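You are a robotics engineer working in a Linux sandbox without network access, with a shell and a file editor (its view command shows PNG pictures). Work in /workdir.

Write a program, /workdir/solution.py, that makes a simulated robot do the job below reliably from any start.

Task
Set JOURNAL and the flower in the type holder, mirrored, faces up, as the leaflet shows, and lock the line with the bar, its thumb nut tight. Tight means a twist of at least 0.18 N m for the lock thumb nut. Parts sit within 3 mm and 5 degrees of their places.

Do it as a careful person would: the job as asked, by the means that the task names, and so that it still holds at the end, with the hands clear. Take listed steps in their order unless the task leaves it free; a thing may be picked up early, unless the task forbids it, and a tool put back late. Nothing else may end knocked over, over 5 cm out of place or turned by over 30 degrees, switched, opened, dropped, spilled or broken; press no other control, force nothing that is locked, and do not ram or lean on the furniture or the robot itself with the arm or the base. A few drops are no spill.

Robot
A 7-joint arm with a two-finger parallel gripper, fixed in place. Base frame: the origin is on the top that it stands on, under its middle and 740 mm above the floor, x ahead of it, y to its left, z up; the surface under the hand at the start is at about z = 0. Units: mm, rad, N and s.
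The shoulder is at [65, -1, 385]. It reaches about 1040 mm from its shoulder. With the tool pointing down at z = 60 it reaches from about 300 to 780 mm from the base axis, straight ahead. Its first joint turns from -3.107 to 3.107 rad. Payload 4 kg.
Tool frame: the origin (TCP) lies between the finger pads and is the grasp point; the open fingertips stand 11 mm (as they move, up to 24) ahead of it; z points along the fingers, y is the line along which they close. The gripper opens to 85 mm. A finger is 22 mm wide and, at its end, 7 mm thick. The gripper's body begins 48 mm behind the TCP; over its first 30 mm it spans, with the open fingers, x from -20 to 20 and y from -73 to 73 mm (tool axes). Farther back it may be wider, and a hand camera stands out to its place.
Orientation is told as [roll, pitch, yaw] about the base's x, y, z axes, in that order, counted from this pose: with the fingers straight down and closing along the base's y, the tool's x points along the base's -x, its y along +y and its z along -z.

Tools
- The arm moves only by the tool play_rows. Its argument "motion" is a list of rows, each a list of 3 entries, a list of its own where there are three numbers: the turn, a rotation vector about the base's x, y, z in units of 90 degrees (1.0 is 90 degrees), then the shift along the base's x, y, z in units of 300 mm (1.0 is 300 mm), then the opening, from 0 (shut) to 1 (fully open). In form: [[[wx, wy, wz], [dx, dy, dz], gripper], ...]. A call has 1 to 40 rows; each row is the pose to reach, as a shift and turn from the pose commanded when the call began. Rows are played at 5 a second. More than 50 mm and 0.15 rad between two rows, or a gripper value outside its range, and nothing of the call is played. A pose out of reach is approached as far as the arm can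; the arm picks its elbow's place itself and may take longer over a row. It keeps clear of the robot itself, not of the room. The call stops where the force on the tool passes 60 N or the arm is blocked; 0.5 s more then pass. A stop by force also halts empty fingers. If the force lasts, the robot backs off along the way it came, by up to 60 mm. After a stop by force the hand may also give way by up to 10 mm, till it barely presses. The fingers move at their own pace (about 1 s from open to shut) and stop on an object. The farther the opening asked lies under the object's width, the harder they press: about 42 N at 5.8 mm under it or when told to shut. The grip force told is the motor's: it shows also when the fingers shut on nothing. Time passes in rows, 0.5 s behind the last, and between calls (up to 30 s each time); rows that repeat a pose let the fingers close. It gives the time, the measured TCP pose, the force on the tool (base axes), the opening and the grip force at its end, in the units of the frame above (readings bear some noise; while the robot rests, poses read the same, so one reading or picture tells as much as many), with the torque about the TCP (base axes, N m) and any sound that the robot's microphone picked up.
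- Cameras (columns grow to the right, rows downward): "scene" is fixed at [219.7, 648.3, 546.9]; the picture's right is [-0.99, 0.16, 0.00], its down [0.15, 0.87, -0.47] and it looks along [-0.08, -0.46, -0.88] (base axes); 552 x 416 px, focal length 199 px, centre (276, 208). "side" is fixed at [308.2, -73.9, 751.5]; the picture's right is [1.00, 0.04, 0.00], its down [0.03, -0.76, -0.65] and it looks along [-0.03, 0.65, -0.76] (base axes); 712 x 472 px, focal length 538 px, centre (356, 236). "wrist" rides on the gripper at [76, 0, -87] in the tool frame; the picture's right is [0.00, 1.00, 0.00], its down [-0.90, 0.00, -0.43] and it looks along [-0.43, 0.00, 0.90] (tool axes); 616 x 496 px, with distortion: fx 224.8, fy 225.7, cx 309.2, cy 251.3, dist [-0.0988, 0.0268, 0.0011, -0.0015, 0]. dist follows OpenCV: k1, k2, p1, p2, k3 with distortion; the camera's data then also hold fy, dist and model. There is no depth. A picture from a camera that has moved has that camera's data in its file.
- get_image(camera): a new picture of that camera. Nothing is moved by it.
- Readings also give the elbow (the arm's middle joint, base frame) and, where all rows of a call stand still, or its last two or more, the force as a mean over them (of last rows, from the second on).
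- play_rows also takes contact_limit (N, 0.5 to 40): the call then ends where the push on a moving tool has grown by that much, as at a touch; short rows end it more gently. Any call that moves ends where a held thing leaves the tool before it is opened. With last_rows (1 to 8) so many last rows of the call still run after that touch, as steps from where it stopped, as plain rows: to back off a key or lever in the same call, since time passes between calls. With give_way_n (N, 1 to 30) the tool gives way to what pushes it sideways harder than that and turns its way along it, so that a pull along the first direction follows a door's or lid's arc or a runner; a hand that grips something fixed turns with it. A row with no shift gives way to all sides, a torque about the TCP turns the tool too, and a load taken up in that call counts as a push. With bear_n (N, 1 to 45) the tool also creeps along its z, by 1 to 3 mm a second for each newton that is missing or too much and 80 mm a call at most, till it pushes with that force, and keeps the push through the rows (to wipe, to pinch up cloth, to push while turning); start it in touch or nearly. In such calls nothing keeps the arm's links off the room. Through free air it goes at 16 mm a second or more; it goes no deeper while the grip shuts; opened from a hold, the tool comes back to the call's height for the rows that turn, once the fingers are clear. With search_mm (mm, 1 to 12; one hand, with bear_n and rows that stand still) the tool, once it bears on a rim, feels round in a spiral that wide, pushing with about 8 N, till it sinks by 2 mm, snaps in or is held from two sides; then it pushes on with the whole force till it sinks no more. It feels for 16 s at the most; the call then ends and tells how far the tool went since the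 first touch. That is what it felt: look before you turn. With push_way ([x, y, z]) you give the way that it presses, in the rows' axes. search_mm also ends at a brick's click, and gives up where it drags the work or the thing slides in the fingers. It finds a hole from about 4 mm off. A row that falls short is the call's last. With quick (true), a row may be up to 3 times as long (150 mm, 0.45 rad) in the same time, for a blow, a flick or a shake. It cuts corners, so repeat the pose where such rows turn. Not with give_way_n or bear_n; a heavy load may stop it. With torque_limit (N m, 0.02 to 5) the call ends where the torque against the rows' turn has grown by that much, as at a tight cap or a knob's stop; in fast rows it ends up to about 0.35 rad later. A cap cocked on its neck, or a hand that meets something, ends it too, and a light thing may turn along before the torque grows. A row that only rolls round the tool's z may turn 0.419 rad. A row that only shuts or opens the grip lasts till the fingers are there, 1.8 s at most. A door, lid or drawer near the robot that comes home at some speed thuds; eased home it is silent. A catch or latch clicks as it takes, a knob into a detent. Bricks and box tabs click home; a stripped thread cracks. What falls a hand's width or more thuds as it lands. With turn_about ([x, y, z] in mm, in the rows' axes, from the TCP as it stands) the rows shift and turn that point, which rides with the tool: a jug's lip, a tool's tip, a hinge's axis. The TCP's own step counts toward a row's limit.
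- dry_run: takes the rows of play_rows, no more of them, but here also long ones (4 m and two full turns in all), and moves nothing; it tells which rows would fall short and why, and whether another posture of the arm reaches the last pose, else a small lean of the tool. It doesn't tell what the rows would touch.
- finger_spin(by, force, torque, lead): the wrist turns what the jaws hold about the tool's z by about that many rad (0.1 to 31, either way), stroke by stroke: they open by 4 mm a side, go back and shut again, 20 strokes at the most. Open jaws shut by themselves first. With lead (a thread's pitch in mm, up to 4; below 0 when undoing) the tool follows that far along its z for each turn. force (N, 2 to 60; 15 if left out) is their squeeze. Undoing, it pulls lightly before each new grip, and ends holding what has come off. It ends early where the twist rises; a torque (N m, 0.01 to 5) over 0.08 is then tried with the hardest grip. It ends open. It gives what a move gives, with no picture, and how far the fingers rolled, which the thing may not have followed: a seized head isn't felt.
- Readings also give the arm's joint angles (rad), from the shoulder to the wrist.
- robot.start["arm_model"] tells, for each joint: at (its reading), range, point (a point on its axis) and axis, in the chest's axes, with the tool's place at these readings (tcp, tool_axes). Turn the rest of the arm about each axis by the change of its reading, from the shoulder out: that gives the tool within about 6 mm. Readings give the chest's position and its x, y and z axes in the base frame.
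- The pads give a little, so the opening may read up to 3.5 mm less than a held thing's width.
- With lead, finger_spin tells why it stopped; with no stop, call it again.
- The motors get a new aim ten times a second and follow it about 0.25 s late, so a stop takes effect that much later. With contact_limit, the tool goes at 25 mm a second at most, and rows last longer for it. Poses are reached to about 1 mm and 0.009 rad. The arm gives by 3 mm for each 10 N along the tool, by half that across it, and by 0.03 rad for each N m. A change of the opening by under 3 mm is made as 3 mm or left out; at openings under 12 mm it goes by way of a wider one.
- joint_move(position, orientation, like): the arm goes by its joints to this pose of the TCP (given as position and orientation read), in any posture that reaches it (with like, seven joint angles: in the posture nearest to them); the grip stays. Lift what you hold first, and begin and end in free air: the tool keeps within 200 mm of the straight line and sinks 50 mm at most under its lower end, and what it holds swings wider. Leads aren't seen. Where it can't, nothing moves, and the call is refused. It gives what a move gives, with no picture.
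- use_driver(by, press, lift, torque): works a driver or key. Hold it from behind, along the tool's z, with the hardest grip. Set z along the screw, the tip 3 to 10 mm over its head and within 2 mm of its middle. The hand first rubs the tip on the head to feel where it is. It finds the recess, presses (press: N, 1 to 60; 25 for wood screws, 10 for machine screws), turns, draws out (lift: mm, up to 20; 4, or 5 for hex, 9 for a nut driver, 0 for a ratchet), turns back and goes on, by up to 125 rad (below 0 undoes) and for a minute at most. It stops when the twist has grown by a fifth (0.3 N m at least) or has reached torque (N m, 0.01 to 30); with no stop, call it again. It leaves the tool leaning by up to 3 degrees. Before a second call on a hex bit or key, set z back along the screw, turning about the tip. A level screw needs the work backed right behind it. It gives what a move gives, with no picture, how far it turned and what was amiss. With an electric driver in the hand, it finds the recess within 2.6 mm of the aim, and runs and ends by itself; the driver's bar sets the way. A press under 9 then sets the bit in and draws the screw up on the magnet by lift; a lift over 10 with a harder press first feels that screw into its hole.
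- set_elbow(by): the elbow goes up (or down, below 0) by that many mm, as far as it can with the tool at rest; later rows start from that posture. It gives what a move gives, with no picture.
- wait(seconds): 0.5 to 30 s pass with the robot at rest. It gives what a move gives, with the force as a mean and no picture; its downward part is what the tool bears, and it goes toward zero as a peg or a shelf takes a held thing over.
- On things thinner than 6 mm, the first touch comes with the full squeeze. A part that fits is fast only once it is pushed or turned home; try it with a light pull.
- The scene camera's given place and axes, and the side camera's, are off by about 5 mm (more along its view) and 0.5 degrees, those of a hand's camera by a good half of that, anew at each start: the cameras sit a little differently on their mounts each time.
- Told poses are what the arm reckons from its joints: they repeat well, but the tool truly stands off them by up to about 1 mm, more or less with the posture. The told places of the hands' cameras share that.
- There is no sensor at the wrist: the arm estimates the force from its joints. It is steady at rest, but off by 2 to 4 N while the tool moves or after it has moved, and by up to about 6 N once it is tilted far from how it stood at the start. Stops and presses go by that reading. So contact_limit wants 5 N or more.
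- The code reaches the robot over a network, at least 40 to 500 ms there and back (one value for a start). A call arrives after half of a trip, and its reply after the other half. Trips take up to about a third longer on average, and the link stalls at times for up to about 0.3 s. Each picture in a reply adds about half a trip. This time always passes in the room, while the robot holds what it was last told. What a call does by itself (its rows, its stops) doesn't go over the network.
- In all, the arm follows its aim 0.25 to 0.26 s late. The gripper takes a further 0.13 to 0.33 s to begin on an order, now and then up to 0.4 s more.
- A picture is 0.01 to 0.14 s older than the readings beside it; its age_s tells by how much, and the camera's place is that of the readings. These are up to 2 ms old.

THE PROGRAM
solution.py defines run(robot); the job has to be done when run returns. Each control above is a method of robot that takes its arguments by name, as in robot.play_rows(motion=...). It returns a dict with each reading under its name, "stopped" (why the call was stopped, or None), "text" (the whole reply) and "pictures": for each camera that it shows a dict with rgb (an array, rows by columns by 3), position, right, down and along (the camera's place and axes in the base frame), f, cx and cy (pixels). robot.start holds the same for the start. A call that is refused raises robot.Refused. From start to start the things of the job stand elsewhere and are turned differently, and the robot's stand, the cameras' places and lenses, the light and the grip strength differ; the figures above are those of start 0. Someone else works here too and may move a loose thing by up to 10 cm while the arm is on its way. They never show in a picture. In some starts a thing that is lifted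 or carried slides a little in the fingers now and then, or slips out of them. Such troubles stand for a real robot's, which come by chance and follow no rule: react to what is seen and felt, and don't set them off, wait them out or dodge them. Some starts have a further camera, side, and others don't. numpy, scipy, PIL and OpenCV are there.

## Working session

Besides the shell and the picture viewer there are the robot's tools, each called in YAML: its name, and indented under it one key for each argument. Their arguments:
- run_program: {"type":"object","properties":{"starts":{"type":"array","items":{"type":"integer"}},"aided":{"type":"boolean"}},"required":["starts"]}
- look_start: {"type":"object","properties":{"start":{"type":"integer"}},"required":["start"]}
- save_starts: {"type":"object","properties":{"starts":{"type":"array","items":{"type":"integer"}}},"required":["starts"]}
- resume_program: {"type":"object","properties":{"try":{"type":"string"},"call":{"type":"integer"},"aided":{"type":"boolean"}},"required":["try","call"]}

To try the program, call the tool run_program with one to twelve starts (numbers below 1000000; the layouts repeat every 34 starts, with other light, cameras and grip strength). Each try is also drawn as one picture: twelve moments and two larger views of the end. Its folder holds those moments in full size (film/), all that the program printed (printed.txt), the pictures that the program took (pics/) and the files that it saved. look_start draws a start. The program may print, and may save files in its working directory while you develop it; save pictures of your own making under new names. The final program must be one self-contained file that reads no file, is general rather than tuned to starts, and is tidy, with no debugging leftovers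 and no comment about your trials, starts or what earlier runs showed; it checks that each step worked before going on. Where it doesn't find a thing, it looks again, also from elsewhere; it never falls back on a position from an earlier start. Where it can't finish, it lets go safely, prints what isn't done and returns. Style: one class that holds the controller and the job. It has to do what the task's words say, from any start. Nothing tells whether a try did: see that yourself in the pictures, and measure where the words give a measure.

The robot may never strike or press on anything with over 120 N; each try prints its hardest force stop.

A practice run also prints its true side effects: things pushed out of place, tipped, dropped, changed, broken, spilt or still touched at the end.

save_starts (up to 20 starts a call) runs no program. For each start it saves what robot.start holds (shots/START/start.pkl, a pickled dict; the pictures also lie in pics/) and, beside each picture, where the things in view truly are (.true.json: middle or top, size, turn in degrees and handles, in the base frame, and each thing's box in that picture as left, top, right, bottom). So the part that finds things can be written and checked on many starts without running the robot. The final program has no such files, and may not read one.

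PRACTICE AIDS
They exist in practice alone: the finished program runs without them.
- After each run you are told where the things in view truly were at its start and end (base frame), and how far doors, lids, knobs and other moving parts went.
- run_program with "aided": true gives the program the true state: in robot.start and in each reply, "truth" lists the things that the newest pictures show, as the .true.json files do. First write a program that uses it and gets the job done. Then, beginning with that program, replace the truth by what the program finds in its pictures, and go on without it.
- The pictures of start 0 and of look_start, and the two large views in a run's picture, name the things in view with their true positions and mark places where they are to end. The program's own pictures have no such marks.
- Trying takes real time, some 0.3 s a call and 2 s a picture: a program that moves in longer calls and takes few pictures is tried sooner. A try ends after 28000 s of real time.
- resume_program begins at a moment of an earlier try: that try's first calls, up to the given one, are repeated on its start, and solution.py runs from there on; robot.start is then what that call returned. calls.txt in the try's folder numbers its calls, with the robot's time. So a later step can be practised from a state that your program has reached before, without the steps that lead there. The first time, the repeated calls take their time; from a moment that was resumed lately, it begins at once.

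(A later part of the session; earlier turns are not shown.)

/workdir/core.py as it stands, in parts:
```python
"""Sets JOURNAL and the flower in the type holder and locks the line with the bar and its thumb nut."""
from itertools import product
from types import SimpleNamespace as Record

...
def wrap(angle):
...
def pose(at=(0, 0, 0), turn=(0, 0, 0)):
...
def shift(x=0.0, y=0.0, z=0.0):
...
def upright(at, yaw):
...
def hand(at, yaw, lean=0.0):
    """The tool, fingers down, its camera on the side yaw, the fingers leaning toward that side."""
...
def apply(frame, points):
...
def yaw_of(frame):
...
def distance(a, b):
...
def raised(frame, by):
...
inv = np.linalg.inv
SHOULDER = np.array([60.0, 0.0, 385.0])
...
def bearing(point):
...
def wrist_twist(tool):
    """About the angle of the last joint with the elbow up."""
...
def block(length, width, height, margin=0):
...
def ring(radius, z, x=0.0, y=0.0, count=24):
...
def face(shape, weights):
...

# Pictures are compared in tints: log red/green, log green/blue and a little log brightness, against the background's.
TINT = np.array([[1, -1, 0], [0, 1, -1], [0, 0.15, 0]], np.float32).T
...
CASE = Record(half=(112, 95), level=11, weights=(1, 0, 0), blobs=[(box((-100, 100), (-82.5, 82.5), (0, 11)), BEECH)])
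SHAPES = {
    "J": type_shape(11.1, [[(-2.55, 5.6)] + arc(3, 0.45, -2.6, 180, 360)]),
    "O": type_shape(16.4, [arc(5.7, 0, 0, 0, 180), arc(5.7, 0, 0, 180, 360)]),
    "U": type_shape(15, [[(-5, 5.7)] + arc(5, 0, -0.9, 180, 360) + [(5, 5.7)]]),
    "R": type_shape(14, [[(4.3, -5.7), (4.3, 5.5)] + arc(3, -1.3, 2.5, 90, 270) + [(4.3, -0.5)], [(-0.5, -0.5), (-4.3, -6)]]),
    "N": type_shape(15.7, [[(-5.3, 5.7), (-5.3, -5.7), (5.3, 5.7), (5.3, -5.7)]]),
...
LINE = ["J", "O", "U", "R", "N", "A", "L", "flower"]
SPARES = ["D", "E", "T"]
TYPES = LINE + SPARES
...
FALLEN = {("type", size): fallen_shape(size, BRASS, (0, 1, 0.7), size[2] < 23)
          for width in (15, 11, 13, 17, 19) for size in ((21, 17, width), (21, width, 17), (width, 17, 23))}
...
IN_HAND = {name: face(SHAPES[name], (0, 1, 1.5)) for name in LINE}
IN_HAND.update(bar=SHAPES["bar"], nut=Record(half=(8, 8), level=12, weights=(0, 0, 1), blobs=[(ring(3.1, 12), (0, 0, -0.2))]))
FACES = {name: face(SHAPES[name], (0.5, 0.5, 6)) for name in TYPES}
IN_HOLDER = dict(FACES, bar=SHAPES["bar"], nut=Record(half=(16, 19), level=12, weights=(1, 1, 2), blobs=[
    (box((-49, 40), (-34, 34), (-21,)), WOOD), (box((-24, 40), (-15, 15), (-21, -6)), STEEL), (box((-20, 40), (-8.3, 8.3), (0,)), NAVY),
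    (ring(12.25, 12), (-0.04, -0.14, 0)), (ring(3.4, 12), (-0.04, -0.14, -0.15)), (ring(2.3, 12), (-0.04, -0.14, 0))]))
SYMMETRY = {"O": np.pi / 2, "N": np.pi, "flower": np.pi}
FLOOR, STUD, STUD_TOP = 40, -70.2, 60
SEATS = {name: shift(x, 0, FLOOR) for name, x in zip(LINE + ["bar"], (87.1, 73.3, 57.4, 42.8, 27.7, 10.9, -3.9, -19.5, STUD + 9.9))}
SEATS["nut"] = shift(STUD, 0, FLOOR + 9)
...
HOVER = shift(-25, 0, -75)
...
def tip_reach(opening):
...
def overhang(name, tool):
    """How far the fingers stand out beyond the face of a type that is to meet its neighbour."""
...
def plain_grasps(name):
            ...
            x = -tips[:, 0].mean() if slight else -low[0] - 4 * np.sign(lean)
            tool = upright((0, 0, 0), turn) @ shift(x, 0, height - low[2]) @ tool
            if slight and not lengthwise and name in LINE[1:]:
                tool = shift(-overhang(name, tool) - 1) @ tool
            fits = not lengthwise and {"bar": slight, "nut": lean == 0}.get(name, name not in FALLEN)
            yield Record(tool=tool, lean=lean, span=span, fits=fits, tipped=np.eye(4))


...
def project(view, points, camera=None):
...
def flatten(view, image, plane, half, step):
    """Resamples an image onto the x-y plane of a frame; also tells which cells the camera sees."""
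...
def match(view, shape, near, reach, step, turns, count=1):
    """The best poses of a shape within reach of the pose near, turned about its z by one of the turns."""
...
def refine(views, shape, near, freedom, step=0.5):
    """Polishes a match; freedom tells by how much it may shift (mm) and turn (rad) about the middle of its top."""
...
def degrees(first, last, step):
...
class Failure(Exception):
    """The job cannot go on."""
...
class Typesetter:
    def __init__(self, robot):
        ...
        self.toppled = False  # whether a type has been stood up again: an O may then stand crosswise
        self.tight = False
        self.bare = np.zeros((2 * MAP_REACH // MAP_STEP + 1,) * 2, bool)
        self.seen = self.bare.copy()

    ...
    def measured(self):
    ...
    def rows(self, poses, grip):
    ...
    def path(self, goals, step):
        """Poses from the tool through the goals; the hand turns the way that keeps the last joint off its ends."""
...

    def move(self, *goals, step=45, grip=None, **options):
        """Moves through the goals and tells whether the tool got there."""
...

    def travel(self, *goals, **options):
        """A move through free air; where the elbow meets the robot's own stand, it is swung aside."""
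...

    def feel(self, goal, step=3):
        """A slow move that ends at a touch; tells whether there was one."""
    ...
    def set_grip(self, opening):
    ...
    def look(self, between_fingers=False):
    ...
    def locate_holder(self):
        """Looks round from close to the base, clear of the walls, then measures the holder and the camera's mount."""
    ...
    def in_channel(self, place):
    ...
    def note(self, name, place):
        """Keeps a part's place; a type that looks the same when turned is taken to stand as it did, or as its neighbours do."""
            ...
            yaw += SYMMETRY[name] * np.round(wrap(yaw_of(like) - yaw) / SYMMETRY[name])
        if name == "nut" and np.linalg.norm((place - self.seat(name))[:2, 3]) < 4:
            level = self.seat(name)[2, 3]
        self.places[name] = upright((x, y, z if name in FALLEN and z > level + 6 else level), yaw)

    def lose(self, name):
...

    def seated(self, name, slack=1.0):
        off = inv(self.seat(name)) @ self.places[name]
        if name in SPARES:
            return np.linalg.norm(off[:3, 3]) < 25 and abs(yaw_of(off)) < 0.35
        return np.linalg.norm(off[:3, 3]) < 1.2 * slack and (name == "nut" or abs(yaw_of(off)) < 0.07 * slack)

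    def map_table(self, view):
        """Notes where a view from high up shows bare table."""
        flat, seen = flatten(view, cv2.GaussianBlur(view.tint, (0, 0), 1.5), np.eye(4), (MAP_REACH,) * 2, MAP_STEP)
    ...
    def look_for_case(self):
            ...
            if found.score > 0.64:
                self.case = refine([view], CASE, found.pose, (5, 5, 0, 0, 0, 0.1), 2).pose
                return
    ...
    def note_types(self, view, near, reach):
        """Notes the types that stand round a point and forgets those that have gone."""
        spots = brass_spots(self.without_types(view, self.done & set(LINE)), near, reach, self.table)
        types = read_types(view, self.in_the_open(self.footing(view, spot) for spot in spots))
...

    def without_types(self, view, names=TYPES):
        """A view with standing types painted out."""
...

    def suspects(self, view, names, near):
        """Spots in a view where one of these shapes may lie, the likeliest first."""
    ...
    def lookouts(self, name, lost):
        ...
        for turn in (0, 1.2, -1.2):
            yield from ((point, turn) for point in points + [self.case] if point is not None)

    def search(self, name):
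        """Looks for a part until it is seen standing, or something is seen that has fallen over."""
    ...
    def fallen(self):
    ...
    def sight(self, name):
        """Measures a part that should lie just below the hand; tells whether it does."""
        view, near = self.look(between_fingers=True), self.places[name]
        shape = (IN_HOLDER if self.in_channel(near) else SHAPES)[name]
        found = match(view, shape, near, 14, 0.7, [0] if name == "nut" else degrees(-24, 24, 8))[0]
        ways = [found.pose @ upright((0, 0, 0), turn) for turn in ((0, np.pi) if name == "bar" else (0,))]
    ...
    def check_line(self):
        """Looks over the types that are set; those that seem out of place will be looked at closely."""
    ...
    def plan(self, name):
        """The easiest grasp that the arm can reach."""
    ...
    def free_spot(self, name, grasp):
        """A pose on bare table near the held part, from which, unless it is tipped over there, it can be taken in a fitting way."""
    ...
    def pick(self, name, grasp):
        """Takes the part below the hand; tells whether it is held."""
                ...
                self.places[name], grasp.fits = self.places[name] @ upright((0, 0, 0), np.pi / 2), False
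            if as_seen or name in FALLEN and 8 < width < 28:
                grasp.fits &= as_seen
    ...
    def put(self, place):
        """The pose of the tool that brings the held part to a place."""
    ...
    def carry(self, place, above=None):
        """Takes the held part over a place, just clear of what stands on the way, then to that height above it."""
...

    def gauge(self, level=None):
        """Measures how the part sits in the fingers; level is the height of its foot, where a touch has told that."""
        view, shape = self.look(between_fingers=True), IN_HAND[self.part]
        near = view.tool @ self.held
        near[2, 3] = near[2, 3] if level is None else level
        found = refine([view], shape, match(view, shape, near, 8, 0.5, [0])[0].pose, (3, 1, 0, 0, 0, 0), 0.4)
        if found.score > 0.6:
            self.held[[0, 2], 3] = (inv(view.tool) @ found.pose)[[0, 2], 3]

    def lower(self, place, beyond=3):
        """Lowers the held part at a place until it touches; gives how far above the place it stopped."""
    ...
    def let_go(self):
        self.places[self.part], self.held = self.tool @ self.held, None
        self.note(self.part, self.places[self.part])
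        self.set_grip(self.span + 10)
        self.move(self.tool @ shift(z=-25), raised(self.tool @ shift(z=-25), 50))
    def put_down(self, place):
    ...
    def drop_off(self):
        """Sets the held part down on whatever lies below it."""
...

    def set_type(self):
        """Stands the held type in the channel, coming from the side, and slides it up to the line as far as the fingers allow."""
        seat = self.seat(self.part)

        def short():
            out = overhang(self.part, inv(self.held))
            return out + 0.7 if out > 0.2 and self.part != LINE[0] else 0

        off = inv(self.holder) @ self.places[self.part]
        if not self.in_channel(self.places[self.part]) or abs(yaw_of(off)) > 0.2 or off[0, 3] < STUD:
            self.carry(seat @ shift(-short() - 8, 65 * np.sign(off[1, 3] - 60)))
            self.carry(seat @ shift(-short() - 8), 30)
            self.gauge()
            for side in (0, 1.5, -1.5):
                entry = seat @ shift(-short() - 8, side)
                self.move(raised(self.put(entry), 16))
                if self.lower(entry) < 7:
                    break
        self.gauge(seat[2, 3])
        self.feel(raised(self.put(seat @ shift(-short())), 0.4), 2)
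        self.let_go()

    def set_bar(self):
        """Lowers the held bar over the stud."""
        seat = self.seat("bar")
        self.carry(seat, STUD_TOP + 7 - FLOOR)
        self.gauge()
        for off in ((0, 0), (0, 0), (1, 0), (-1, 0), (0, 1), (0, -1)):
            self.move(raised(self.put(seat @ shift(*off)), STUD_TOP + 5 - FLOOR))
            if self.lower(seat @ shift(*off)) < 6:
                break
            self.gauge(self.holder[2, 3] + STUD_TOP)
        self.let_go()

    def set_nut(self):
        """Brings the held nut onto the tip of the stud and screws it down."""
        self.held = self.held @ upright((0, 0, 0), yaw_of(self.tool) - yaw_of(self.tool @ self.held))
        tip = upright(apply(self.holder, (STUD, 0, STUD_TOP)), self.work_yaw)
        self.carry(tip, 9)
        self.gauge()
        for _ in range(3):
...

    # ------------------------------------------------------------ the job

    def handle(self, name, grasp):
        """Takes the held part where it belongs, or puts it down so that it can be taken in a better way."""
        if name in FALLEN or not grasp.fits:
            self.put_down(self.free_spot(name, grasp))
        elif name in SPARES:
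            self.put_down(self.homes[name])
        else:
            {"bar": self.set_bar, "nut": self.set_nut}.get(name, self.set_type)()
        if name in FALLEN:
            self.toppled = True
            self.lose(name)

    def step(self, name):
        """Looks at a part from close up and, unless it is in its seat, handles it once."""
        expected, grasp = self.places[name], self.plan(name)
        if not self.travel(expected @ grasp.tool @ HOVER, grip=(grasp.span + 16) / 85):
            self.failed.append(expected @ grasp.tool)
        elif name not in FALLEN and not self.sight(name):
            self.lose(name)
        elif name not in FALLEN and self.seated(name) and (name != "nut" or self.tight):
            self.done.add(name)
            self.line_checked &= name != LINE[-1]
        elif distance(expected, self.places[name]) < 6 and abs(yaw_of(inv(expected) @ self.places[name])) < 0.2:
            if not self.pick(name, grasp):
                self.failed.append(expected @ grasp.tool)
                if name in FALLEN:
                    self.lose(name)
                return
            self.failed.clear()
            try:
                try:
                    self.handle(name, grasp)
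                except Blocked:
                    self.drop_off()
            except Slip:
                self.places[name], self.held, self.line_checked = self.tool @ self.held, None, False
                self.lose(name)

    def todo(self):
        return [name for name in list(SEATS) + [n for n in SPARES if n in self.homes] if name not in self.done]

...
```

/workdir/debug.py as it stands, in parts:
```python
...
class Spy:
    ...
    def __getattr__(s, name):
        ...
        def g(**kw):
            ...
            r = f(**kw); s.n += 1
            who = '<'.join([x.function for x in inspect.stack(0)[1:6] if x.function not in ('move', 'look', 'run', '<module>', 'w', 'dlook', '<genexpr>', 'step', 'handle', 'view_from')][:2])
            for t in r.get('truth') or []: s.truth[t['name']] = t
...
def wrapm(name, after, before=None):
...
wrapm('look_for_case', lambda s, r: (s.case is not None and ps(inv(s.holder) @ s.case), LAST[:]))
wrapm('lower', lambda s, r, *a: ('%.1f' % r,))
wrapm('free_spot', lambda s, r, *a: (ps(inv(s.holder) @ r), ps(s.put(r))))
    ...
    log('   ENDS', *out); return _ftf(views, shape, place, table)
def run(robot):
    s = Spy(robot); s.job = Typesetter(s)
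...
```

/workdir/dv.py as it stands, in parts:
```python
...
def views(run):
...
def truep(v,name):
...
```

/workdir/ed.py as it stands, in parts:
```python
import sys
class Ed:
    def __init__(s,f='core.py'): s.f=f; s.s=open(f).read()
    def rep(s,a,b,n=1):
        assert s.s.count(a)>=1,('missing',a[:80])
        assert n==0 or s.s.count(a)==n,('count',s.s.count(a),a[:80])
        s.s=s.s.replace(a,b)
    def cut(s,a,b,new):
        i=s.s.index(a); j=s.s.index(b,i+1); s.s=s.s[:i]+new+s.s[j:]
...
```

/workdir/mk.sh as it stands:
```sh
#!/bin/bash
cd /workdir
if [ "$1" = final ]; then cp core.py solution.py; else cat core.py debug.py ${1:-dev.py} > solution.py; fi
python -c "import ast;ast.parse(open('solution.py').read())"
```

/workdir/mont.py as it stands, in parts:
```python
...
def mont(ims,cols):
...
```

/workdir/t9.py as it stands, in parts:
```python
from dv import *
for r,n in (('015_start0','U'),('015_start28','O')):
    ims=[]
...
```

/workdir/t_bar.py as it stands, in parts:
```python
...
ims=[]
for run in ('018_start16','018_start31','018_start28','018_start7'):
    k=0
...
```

View /workdir/v/bar.png

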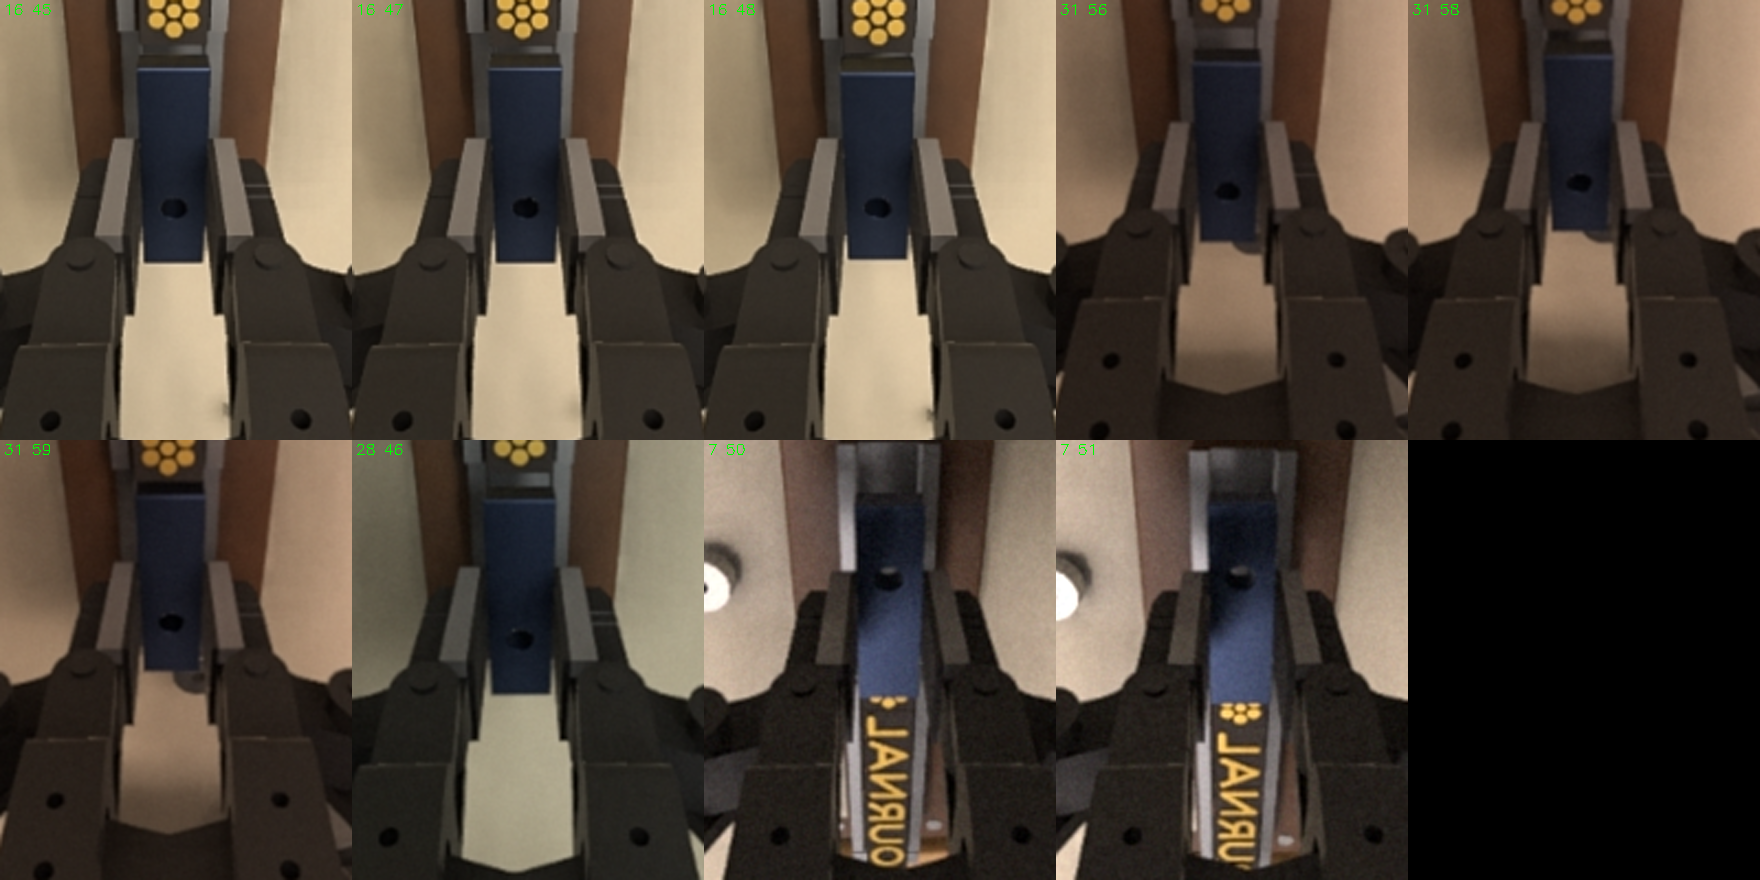

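```bash
cd /workdir && cat > t_bar2.py <<'E'
from dv import *
ims=[]
HOLE=Record(half=(7,6.5),level=9,weights=(0,0,1),blobs=[(ring(3.3,9),(0,0,-0.2))])
for run in ('018_start16','018_start31','018_start28','018_start7','018_start8','018_start0','015_start1','015_start2','015_start14','015_start26'):
    k=0;j=0
    for v in views(run):
        if v.who=='sight' and 'bar' in v.places and 'flower' in v.places and j<1 and distance(v.places['bar'],v.tool)<125 and truep(v,'bar') is not None and truep(v,'flower') is not None and truep(v,'flower')[2,3]>35 and truep(v,'bar')[2,3]<3:
            j+=1; f=flatten(v,v.rgb,truep(v,'bar')@shift(z=9),(38,14),0.2)[0]; ims.append(f[...,::-1])
        if v.who=='gauge' and v.part=='bar':
            k+=1
            if k>4: break
            t=truep(v,'bar')
            if t is None: continue
            near=v.tool@v.held@shift(-10); near[2,3]=t[2,3]
            out=[]
            f=refine([v],HOLE,match(v,HOLE,near,8,0.5,[0])[0].pose,(3,3,0,0,0,0),0.4); out.append((round(f.score,2),(inv(t@shift(-10))@f.pose)[:2,3]))
            g=v.tint[...,2]; med=np.median(flatten(v,g,near@shift(z=9),(12,6),0.5)[0])
            w=Record(**vars(v)); w.tint=np.repeat(-np.minimum(abs(g-med),0.06)[...,None],3,2).astype(np.float32)
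            f=refine([w],HOLE,match(w,HOLE,near,8,0.5,[0])[0].pose,(3,3,0,0,0,0),0.4); out.append((round(f.score,2),(inv(t@shift(-10))@f.pose)[:2,3]))
            print(run,v.n,*out,(inv(t@shift(-10))@near)[:2,3])
cv2.imwrite('v/bar.png',mont(ims,3))
E
python t_bar2.py | sed 's/np.float64//g;s/array//g'
```

```text
018_start16 45 ((0.87), ([ 0.21, -0.95])) ((0.91), ([ 0.14, -0.82])) [-0.42 -0.25]
018_start16 47 ((0.93), ([-0.33, -0.16])) ((0.92), ([-0.31, -0.11])) [-1.34  0.41]
018_start16 48 ((0.9), ([-1.92, -0.93])) ((0.92), ([-1.99, -0.82])) [-2.35 -0.33]
018_start16 49 ((0.86), ([-1.07, -0.51])) ((0.9), ([-1.1 , -0.47])) [-5.06  0.02]
018_start31 56 ((0.92), ([-0.16, -1.43])) ((0.91), ([-0.33, -1.36])) [ 0.49 -0.17]
018_start31 58 ((0.93), ([ 0.21, -1.21])) ((0.92), ([ 0.2 , -1.13])) [-2.27 -0.07]
018_start31 59 ((0.95), ([-0.31, -1.4 ])) ((0.92), ([-0.28, -1.37])) [-2.21 -0.39]
018_start31 61 ((0.93), ([ 0.4 , -1.35])) ((0.92), ([ 0.35, -1.31])) [-1.21 -0.13]
018_start28 46 ((0.86), ([ 0.2 , -1.49])) ((0.85), ([ 0.18, -1.42])) [ 1.14 -0.39]
018_start7 50 ((0.5), ([ 2.01, -0.23])) ((0.32), ([7.43, 4.19])) [ 0.94 -0.31]
018_start7 51 ((0.47), ([ 2.29, -1.4 ])) ((0.36), ([ 0.08, -1.37])) [-0.66 -0.41]
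018_start8 46 ((0.74), ([0.46, 0.47])) ((0.63), ([-0.16,  0.54])) [-0.61  0.56]
018_start0 46 ((0.91), ([ 0.17, -0.47])) ((0.87), ([ 0.2 , -0.33])) [ 1.25 -0.15]
015_start1 52 ((0.94), ([-0.18, -0.13])) ((0.92), ([-0.09, -0.05])) [0.32 0.14]
015_start2 47 ((0.61), ([1.49, 0.31])) ((0.44), ([0.6 , 0.46])) [0.6  0.46]
015_start14 45 ((0.66), ([ 1.01, -0.9 ])) ((0.56), ([ 0.29, -0.8 ])) [ 0.04 -0.8 ]
015_start26 53 ((0.46), ([10.59, -7.27])) ((0.28), ([6.24, 2.65])) [-0.61 -0.82]
```

View /workdir/v/bar.png

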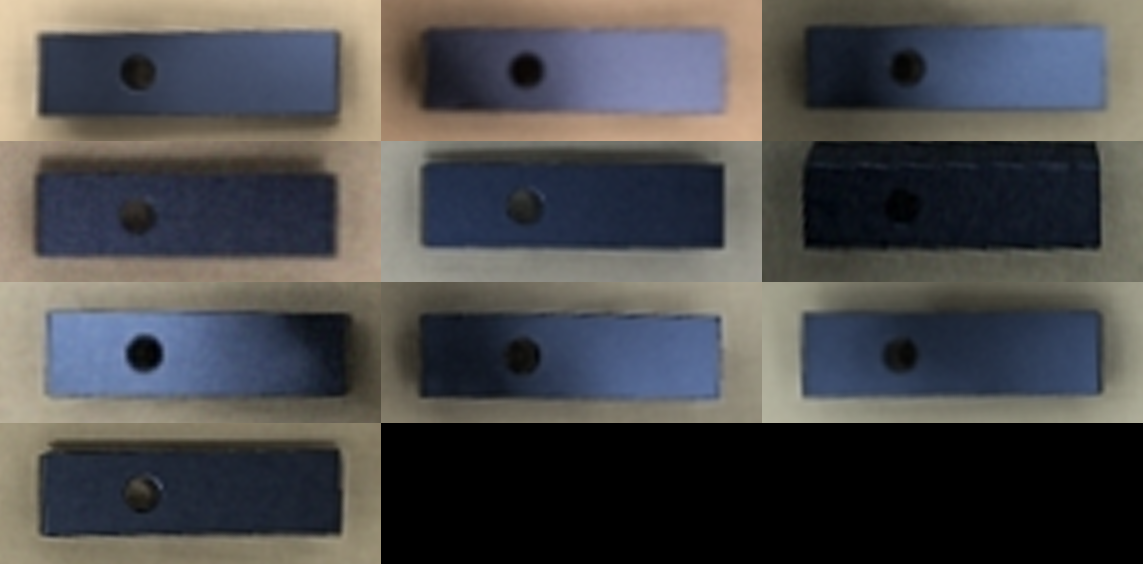

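```bash
cd /workdir && cat > t_bar3.py <<'E'
from dv import *
def contrast(view, way):
    top=way@shift(-10,0,9)
    def mean(r): 
        p=project(view,apply(top,np.vstack([ring(x,0) for x in r]))).astype(np.float32)
        return cv2.remap(view.tint,p[None],None,cv2.INTER_LINEAR)[0].mean(0)
    return (mean((0.7,1.4,2.1))-mean((4.8,5.6)))*(1,1,3)
for run in ('018_start16','018_start31','018_start28','018_start7','018_start8','018_start0','015_start1','015_start2','015_start14','015_start26'):
    j=0
    for v in views(run):
        t=truep(v,'bar')
        if v.who=='sight' and t is not None and distance(t,v.tool)<120 and j<3 and abs((inv(v.tool)@t)[0,3]-25)<14 and abs((inv(v.tool)@t)[1,3])<14 and (truep(v,'flower') is None or truep(v,'flower')[2,3]>35):
            j+=1
            sh=SHAPES['bar']; f=match(v,sh,t,14,0.7,degrees(-24,24,8))[0]
            fs=[refine([v],sh,f.pose@upright((0,0,0),k),(3,3,0,0,0,.3)) for k in (0,np.pi)]
            print(run,v.n,'z',t[2,3],[round(float(f.score),3) for f in fs],[contrast(v,f.pose) for f in fs],(inv(t)@fs[0].pose)[:2,3])
E
python t_bar3.py | sed 's/array//g'
```

```text
018_start16 44 z 0.0 [0.97, 0.942] [([ 0.15,  0.28, -0.27]), ([ 0., -0., -0.])] [-0.68  0.8 ]
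018_start16 46 z 40.0 [0.799, 0.763] [([0.11, 0.23, 0.43]), ([ 0., -0., -0.])] [-0.86 -0.05]
018_start16 54 z 59.0 [0.796, 0.783] [([ 0.05,  0.1 , -0.13]), ([-0.,  0., -0.])] [-1.54  0.11]
018_start31 48 z 0.0 [0.955, 0.938] [([ 0.16,  0.2 , -0.61]), ([0., 0., 0.])] [1.65 0.01]
018_start31 49 z 0.0 [0.944, 0.917] [([ 0.13,  0.23, -0.04]), ([-0.01,  0.01, -0.  ])] [ 0.75 -0.32]
018_start31 55 z 0.0 [0.941, 0.911] [([ 0.14,  0.24, -0.01]), ([-0.01,  0.  ,  0.01])] [ 1.   -0.35]
018_start28 44 z 0.0 [0.961, 0.935] [([ 0.15,  0.3 , -0.43]), ([ 0.01, -0.  ,  0.01])] [ 1.35 -0.54]
018_start28 45 z 0.0 [0.96, 0.927] [([0.15, 0.3 , 0.15]), ([-0., -0., -0.])] [ 1.1  -0.42]
018_start28 47 z 40.0 [0.806, 0.771] [([0.11, 0.23, 0.36]), ([0.01, 0.  , 0.  ])] [ 0.03 -0.74]
018_start7 49 z 0.0 [0.963, 0.937] [([ 0.17,  0.31, -0.12]), ([ 0.  , -0.01, -0.  ])] [-0.47  0.66]
018_start7 52 z 40.0 [0.796, 0.761] [([0.12, 0.23, 0.35]), ([ 0.  , -0.01, -0.  ])] [ 0.02 -0.03]
018_start7 55 z 40.0 [0.617, 0.579] [([ 0.  , -0.01, -0.03]), ([-0.  ,  0.01,  0.01])] [ 0.98 -0.23]
018_start8 44 z 0.0 [0.976, 0.948] [([ 0.16,  0.33, -0.05]), ([-0.01, -0.  , -0.  ])] [ 0.78 -1.14]
018_start8 45 z 0.0 [0.976, 0.949] [([ 0.18,  0.32, -0.07]), ([0.  , 0.01, 0.01])] [ 0.65 -0.97]
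018_start8 47 z 40.0 [0.76, 0.723] [([0.13, 0.23, 0.41]), ([-0.  , -0.  ,  0.01])] [-1.75  0.93]
018_start0 44 z 0.0 [0.918, 0.905] [([ 0.06,  0.13, -0.27]), ([ 0.02, -0.01, -0.03])] [-0.07 -0.65]
018_start0 45 z 0.0 [0.967, 0.938] [([ 0.18,  0.29, -0.16]), ([0.01, 0.01, 0.01])] [ 0.14 -0.19]
018_start0 47 z 40.0 [0.761, 0.728] [([0.12, 0.25, 0.3 ]), ([ 0., -0.,  0.])] [-0.65  0.71]
015_start1 51 z 0.0 [0.939, 0.93] [([ 0.03,  0.15, -0.73]), ([-0.01, -0.  ,  0.  ])] [-0.09  0.41]
015_start1 53 z 40.0 [0.796, 0.761] [([0.12, 0.25, 0.3 ]), ([-0.  , -0.01, -0.  ])] [-0.74  0.  ]
015_start1 56 z 40.0 [0.619, 0.582] [([ 0.  , -0.  , -0.04]), ([-0.  , -0.01, -0.01])] [-0.07 -0.04]
015_start2 45 z 0.0 [0.967, 0.937] [([ 0.16,  0.31, -0.32]), ([ 0., -0.,  0.])] [0.5 0.8]
015_start2 46 z 0.0 [0.967, 0.938] [([ 0.18,  0.29, -0.4 ]), ([ 0.01, -0.  ,  0.  ])] [0.29 0.87]
015_start2 48 z 40.0 [0.766, 0.73] [([0.12, 0.25, 0.38]), ([ 0., -0.,  0.])] [-0.13  0.71]
015_start14 43 z 0.0 [0.978, 0.952] [([ 0.16,  0.27, -0.37]), ([ 0., -0., -0.])] [-0.56  0.33]
015_start14 44 z 0.0 [0.973, 0.947] [([ 0.18,  0.33, -0.15]), ([-0.  ,  0.  ,  0.01])] [-0.29 -1.45]
015_start14 46 z 40.0 [0.858, 0.817] [([0.15, 0.28, 0.4 ]), ([ 0.  ,  0.01, -0.01])] [ 1.73 -0.73]
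015_start26 51 z 0.0 [0.972, 0.942] [([0.19, 0.35, 0.02]), ([ 0.,  0., -0.])] [ 0.55 -0.14]
015_start26 52 z 0.0 [0.973, 0.941] [([0.2 , 0.33, 0.06]), ([0.02, 0.01, 0.01])] [ 0.58 -0.13]
015_start26 54 z 40.0 [0.772, 0.737] [([0.14, 0.25, 0.23]), ([ 0.01, -0.01, -0.01])] [-0.75 -0.22]
```

```bash
cd /workdir && python - <<'E'
from ed import Ed
e=Ed()
e.rep('''        if name == "nut" and np.linalg.norm((place - self.seat(name))[:2, 3]) < 4:
            level = self.seat(name)[2, 3]
        self.places[name] = upright((x, y, z if name in FALLEN and z > level + 6 else level), yaw)
''','''        self.places[name] = upright((x, y, z if z > level + 6 else level), yaw)
''')
e.rep('''        self.places[self.part], self.held = self.tool @ self.held, None
        self.note(self.part, self.places[self.part])
''','''        place, self.held = self.tool @ self.held, None
        self.places[self.part] = upright((*place[:2, 3], self.level(place)), yaw_of(place))
''')
# shapes
e.cut('IN_HAND.update(bar','SYMMETRY =','''IN_HAND.update(bar=hole(3.3, 9), nut=hole(3.1, 12))
FACES = {name: face(SHAPES[name], (0.5, 0.5, 6)) for name in TYPES}
''')
e.rep('''# Pictures are compared''','''def hole(radius, level):
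    return Record(half=(radius + 4.4, radius + 3.6), level=level, weights=(0, 0, 1), blobs=[(ring(radius, level), (0, 0, -0.2))])


# Pictures are compared''')
e.rep('''FLOOR, STUD, STUD_TOP = 40, -70.2, 60''','''FLOOR, STUD, STUD_TOP = 40, -70.2, 60
GRIPPED_AT = {"bar": shift(-10)}''')
e.rep('''            tool = upright((0, 0, 0), turn) @ shift(x, 0, height - low[2]) @ tool
''','''            tool = upright((0, 0, 0), turn) @ shift(x, 0, height - low[2]) @ tool
            if name == "bar" and not lengthwise:
                tool = BAR_HOLE @ tool
''')
e.rep('GRIPPED_AT = {"bar": shift(-10)}','BAR_HOLE = shift(-10)')
e.rep('''        shape = (IN_HOLDER if self.in_channel(near) else SHAPES)[name]
''','''        shape = (FACES if name in TYPES and self.in_channel(near) else SHAPES)[name]
''')
e.cut('    def gauge(self','    def lower(self','''    def gauge(self, level=None):
        """Measures how the part sits in the fingers; level is the height of its foot, where a touch has told that."""
        view, shape, mark = self.look(between_fingers=True), IN_HAND[self.part], BAR_HOLE if self.part == "bar" else np.eye(4)
        near = view.tool @ self.held @ mark
        near[2, 3] = near[2, 3] if level is None else level
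        found = refine([view], shape, match(view, shape, near, 8, 0.5, [0])[0].pose, (3, 1, 0, 0, 0, 0), 0.4)
        if found.score > 0.6:
            self.held[[0, 2], 3] = (inv(view.tool) @ found.pose @ inv(mark))[[0, 2], 3]

''')
e.cut('    def set_type(self):','    # ------------------------------------------------------------ the job','''    def set_type(self):
        """Stands the held type in the channel, coming from the side, and slides it up to the line as far as the fingers allow."""
        seat = self.seat(self.part)

        def short():
            out = overhang(self.part, inv(self.held))
            return out + 0.7 if out > 0.2 and self.part != LINE[0] else 0

        off = inv(self.holder) @ self.places[self.part]
        if not self.in_channel(self.places[self.part]) or abs(yaw_of(off)) > 0.2 or off[0, 3] < STUD or off[2, 3] > FLOOR + 3:
            self.carry(seat @ shift(-short() - 8, 65 * np.sign(off[1, 3] - 60)))
            self.carry(seat @ shift(-short() - 8), 30)
            self.gauge()
            for side in (0, 1.5, -1.5):
                entry = seat @ shift(-short() - 8, side)
                self.move(raised(self.put(entry), 16))
                if self.lower(entry) < 7:
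                    break
            else:
                return False
        self.gauge(seat[2, 3])
        self.feel(raised(self.put(seat @ shift(-short())), 0.4), 2)
        self.let_go()
        return True

    def onto_stud(self, place, depth, enough):
        """Lowers the held part from the place where its hole meets the tip of the stud; tells whether it sank enough."""
        self.carry(place, 8)
        self.gauge()
        for attempt in range(3):
            self.move(raised(self.put(place), 4.5))
            height = self.lower(place, depth)
            if height > -enough and attempt > 0:
                self.play([self.tool] * 3, bear_n=8, search_mm=4)
                self.tool = self.measured()
                height = (self.tool @ self.held)[2, 3] - place[2, 3]
            if height < -enough:
                return True
            self.gauge(place[2, 3])
        return False

    def set_bar(self):
        if not self.onto_stud(raised(self.seat("bar"), STUD_TOP - FLOOR), 23, 15):
            return False
        self.let_go()
        self.done.add("bar")
        return True

    def set_nut(self):
        self.held = self.held @ upright((0, 0, 0), yaw_of(self.tool) - yaw_of(self.tool @ self.held))
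        if not self.onto_stud(upright(apply(self.holder, (STUD, 0, STUD_TOP)), self.work_yaw), 7, 2):
            return False
        self.held, self.places["nut"] = None, self.seat("nut")
        for _ in range(3):
            why = self.spin(12.6, 10)
            if "shut on nothing" in why:
                break
            if "rose to the torque" in why and self.nut_is_down():
                self.done.add("nut")
                break
            self.spin(-8, 1)
        else:
            raise Failure("the thumb nut does not go down tight")
        self.move(raised(self.tool, 75))
        if "nut" not in self.done:
            self.lose("nut")
        return True

    def round_nut(self):
        return hand(apply(self.holder, (STUD, 0, FLOOR + 38)), self.work_yaw)

    def spin(self, by, times):
        """Turns the nut between the fingers until something stops it; tells what that was."""
        for _ in range(times):
            self.reading = self.robot.finger_spin(by=by, force=15, torque=0.3, lead=1.25 * np.sign(by))
            self.tool, why = self.measured(), self.reading["stopped"] or ""
            self.move(self.round_nut(), grip=0.5)
            if why:
                break
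        return why

    def nut_is_down(self):
        """Feels with the shut fingers for the top of the nut."""
        self.move(raised(self.round_nut(), 18))
        self.set_grip(0)
        self.feel(raised(self.round_nut(), 3))
        top = self.measured()[2, 3] - tip_reach(0) - self.seat("nut")[2, 3]
        self.move(raised(self.round_nut(), 18))
        self.set_grip(42)
        self.move(self.round_nut())
        return top < SHAPES["nut"].size[2] + 2.5

''')
e.cut('    def handle(self','def run(robot)','''    def handle(self, name, grasp):
        """Takes the held part where it belongs, or puts it down so that it can be taken in a better way."""
        self.tries[name] += 1
        if name in SPARES and grasp.fits:
            self.put_down(self.homes[name])
        elif name in FALLEN:
            self.put_down(self.free_spot(name, grasp))
            self.toppled = True
            self.lose(name)
        elif not grasp.fits:
            self.put_down(self.free_spot(name, grasp))
        elif not {"bar": self.set_bar, "nut": self.set_nut}.get(name, self.set_type)():
            self.line_checked = False
            self.put_down(self.free_spot(name, grasp))

    def step(self, name):
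        """Looks at a part from close up and, unless it is in its seat, handles it once."""
        expected, grasp = self.places[name], self.plan(name)
        if not self.travel(expected @ grasp.tool @ HOVER, grip=(grasp.span + 16) / 85):
            self.miss(name, expected @ grasp.tool)
        elif name not in FALLEN and not self.sight(name):
            self.lose(name)
        elif name in TYPES and self.seated(name):
            self.done.add(name)
            self.line_checked &= name != LINE[-1]
        elif distance(expected, self.places[name]) < 6 and abs(yaw_of(inv(expected) @ self.places[name])) < 0.2:
            if not self.pick(name, grasp):
                return self.miss(name, expected @ grasp.tool)
            self.failed.clear()
            try:
                try:
                    self.handle(name, grasp)
                except Blocked:
                    self.drop_off()
            except Slip:
                self.places[name], self.held, self.line_checked = self.tool @ self.held, None, False
                self.lose(name)

    def miss(self, name, tool):
        """Keeps a failed grasp in mind; what is missed again and again is looked for anew."""
        self.failed.append(tool)
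        if name in FALLEN and len(self.failed) % 5 == 0:
            self.dismissed.append(self.places[name])
        if name in FALLEN or len(self.failed) % 3 == 0:
            self.lose(name)

    def todo(self):
        return [name for name in list(SEATS) + [n for n in SPARES if n in self.homes] if name not in self.done]

    def work(self):
        self.locate_holder()
        for _ in range(150):
            self.unwind()
            if not self.line_checked:
                self.check_line()
            if not self.todo():
                break
            name = self.fallen() or self.todo()[0]
            if name in self.places and (self.lost is None or name in FALLEN):
                self.step(name)
            else:
                self.search(name)

    def run(self):
        try:
            self.work()
        except (Failure, self.robot.Refused) as failure:
            print(f"Stopped: {failure}.")
            with suppress(Slip):
                if self.held is not None:
                    self.drop_off()
        if self.todo():
            print(f"Not in place: {', '.join(self.todo())}.")
        self.held = None
        self.travel(raised(self.tool, max(0, 220 - self.tool[2, 3])))


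''')
e.rep('''from itertools import product
''','''from collections import Counter
from contextlib import suppress
from itertools import product
''')
e.rep('''        self.tight = False
''','''        self.tries = Counter()  # how often each part has been handled
''')
e.cut('    def seated(self','    def map_table','''    def seated(self, name, slack=1.0):
        """Whether a type is seen in its seat; the oftener it has been slid home, the more the doubt is on the picture."""
        off, slack = inv(self.seat(name)) @ self.places[name], max(slack, min(0.3 + 0.4 * self.tries[name], 1.9))
        if name in SPARES:
            return np.linalg.norm(off[:3, 3]) < 25 and abs(yaw_of(off)) < 0.35
        return np.linalg.norm(off[:3, 3]) < 1.2 * slack and abs(yaw_of(off)) < 0.07 * slack

''')
e.cut('    def move(self','    def travel(self','''    def play(self, poses, **options):
        """One call of rows; tells whether it ran to its end."""
        self.reading = self.robot.play_rows(motion=self.rows(poses, self.grip), **options)
        stopped = self.reading["stopped"] or "out of reach" in self.reading["text"]
        self.tool = self.measured() if stopped else poses[-1]
        if self.held is not None and self.reading["opening"] < self.span - 5:
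            raise Slip
        return not stopped

    def move(self, *goals, step=45, grip=None, **options):
        """Moves through the goals and tells whether the tool got there."""
        self.grip = self.grip if grip is None else grip
        poses = self.path(goals, step) + [goals[-1]]
        return all(self.play(poses[first:first + 40], **options) for first in range(0, len(poses), 40))

''')
e.rep('''    def feel(self, goal''','''    def unwind(self):
        """Takes the arm back to its usual posture, elbow up, where work near the base has twisted it out of that."""
        if abs(wrap(self.reading["joint angles"][6] - wrist_twist(self.tool))) > 1.2:
            side = bearing(self.holder[:3, 3])
            at = apply(upright(SHOULDER * [1, 1, 0], side), (340, 0, 320))
            self.travel(raised(self.tool, max(0, 200 - self.tool[2, 3])), hand(at, side + wrist_twist(self.tool)))
            with suppress(self.robot.Refused):
                self.reading = self.robot.joint_move(position=list(at), orientation=[0, 0, wrap(side + np.pi)], like=[side, 0, 0, 2, 0, 1, 0])
                self.tool = self.measured()

    def feel(self, goal''')
e.rep("if as_seen or name in FALLEN and 8 < width < 28:",'if as_seen or name[0] == "type" and 8 < width < 28:')
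e.cut('    def without_types(self','    def suspects','''    def without(self, view, names=None):
        """A view with these parts painted out, or else the standing types and all that is set."""
        tint = view.tint.copy()
        for name in set(self.done.union(TYPES) if names is None else names) & set(self.places):
            outline = project(view, apply(self.places[name], block(*SHAPES[name].size, 2)))
            cv2.fillConvexPoly(tint, cv2.convexHull(np.round(outline).astype(np.int32)), self.table.tolist())
        return Record(**dict(vars(view), tint=tint))

''')
e.rep('self.without_types(','self.without(',0)
e.rep('''            yield from ((point, turn) for point in points + [self.case] if point is not None)
''','''            yield from ((point, turn) for point in points + [self.case] if point is not None)
            self.dismissed.clear()
''')
e.rep('''                self.case = refine([view], CASE''','''                if self.case is not None and distance(self.case, found.pose) > 20:
                    self.homes.clear()
                self.case = refine([view], CASE''')
e.save()
d=Ed('debug.py')
d.rep("('move', 'look',","('move', 'play', 'work', 'look',")
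d.rep("inspect.stack(0)[1:6]","inspect.stack(0)[1:8]")
d.rep("wrapm('lower',","wrapm('nut_is_down', lambda s, r: (r,))\nwrapm('lower',")
d.save()
E
cat > dev.py <<'E'
# test: false hole positions, so that the spiral has to find the stud
_g = Typesetter.gauge
def bad(self, level=None):
    _g(self, level)
    if self.part in ('bar', 'nut'): self.held[0, 3] += 2.5
Typesetter.gauge = bad
_t = Typesetter.todo
Typesetter.todo = lambda self: [n for n in _t(self) if n in ('bar', 'nut')]
E
./mk.sh
```

```text
(no output)
```

run_program:
  starts: [31,16]
  aided: true

```text
start 31: the program ran to its end; ended at 313 s after 86 calls; force stops 0; side effects: none; picture: runs/019_start31/film.png
truly, at the start (base frame, mm): letter j type middle [685.0, 262.0, 17.0], turned 6.0 degrees; letter o type middle [643.0, 209.0, 17.0], turned 6.0 degrees; letter u type middle [602.0, 157.0, 17.0], turned 6.0 degrees; letter r type middle [689.0, 214.0, 17.0], turned 6.0 degrees; letter n type middle [598.0, 205.0, 17.0], turned 6.0 degrees; letter a type middle [547.0, 248.0, 17.0], turned 6.0 degrees; letter l type middle [552.0, 200.0, 17.0], turned 6.0 degrees; flower type middle [648.0, 162.0, 17.0], turned 6.0 degrees; lock bar middle [240.0, 256.0, 5.0], turned -67.0 degrees; lock thumb nut middle [189.0, 143.0, 6.0], turned 103.0 degrees; leaflet middle [362.0, 480.0, 133.0], turned 5.0 degrees; letter d type middle [593.0, 253.0, 17.0], turned 6.0 degrees; letter t type middle [557.0, 152.0, 17.0], turned 6.0 degrees
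truly, at the end (base frame, mm): letter j type middle [685.0, 262.0, 17.0], turned 6.0 degrees; letter o type middle [643.0, 209.0, 17.0], turned 6.0 degrees; letter u type middle [602.0, 157.0, 17.0], turned 6.0 degrees; letter r type middle [689.0, 214.0, 17.0], turned 6.0 degrees; letter n type middle [598.0, 205.0, 17.0], turned 6.0 degrees; letter a type middle [547.0, 248.0, 17.0], turned 6.0 degrees; letter l type middle [552.0, 200.0, 17.0], turned 6.0 degrees; flower type middle [648.0, 162.0, 17.0], turned 6.0 degrees; lock bar middle [285.0, 156.0, 44.0], turned 1.0 degrees; lock thumb nut middle [275.0, 156.0, 55.0], turned 58.0 degrees; letter t type middle [557.0, 152.0, 17.0], turned 6.0 degrees; leaflet middle [362.0, 480.0, 133.0], turned 5.0 degrees; letter d type middle [593.0, 253.0, 17.0], turned 6.0 degrees; type case middle [621.0, 207.0, 6.0], turned 6.0 degrees; foil proof board middle [-10.0, 386.0, 2.0], turned 6.0 degrees; letter e type middle [639.0, 257.0, 17.0], turned 6.0 degrees

start 16: the program ran to its end; ended at 331 s after 92 calls; force stops 0; side effects: none; picture: runs/019_start16/film.png
truly, at the start (base frame, mm): letter j type middle [759.0, -101.0, 17.0], turned 24.0 degrees; letter o type middle [737.0, -164.0, 17.0], turned 24.0 degrees; letter u type middle [714.0, -226.0, 17.0], turned 24.0 degrees; letter r type middle [779.0, -145.0, 17.0], turned 24.0 degrees; letter n type middle [694.0, -182.0, 17.0], turned 24.0 degrees; letter a type middle [633.0, -157.0, 17.0], turned 24.0 degrees; letter l type middle [652.0, -201.0, 17.0], turned 24.0 degrees; flower type middle [756.0, -208.0, 17.0], turned 24.0 degrees; lock bar middle [532.0, -135.0, 5.0], turned 48.0 degrees; lock thumb nut middle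 [260.0, -91.0, 6.0], turned -42.0 degrees; leaflet middle [677.0, 280.0, 133.0], turned 7.0 degrees
truly, at the end (base frame, mm): letter j type middle [759.0, -101.0, 17.0], turned 24.0 degrees; letter o type middle [737.0, -164.0, 17.0], turned 24.0 degrees; letter u type middle [714.0, -226.0, 17.0], turned 24.0 degrees; letter r type middle [779.0, -145.0, 17.0], turned 24.0 degrees; letter n type middle [694.0, -182.0, 17.0], turned 24.0 degrees; letter a type middle [633.0, -157.0, 17.0], turned 24.0 degrees; letter l type middle [652.0, -201.0, 17.0], turned 24.0 degrees; flower type middle [756.0, -208.0, 17.0], turned 24.0 degrees; lock bar middle [484.0, -43.0, 44.0], turned 0.0 degrees; lock thumb nut middle [475.0, -44.0, 55.0], turned -36.0 degrees; letter d type middle [675.0, -138.0, 17.0], turned 24.0 degrees; letter e type middle [717.0, -120.0, 17.0], turned 24.0 degrees; letter t type middle [672.0, -245.0, 17.0], turned 24.0 degrees; type case middle [716.0, -173.0, 6.0], turned 24.0 degrees; leaflet middle [677.0, 280.0, 133.0], turned 7.0 degrees; foil proof board middle [190.0, 186.0, 2.0], turned 6.0 degrees
```

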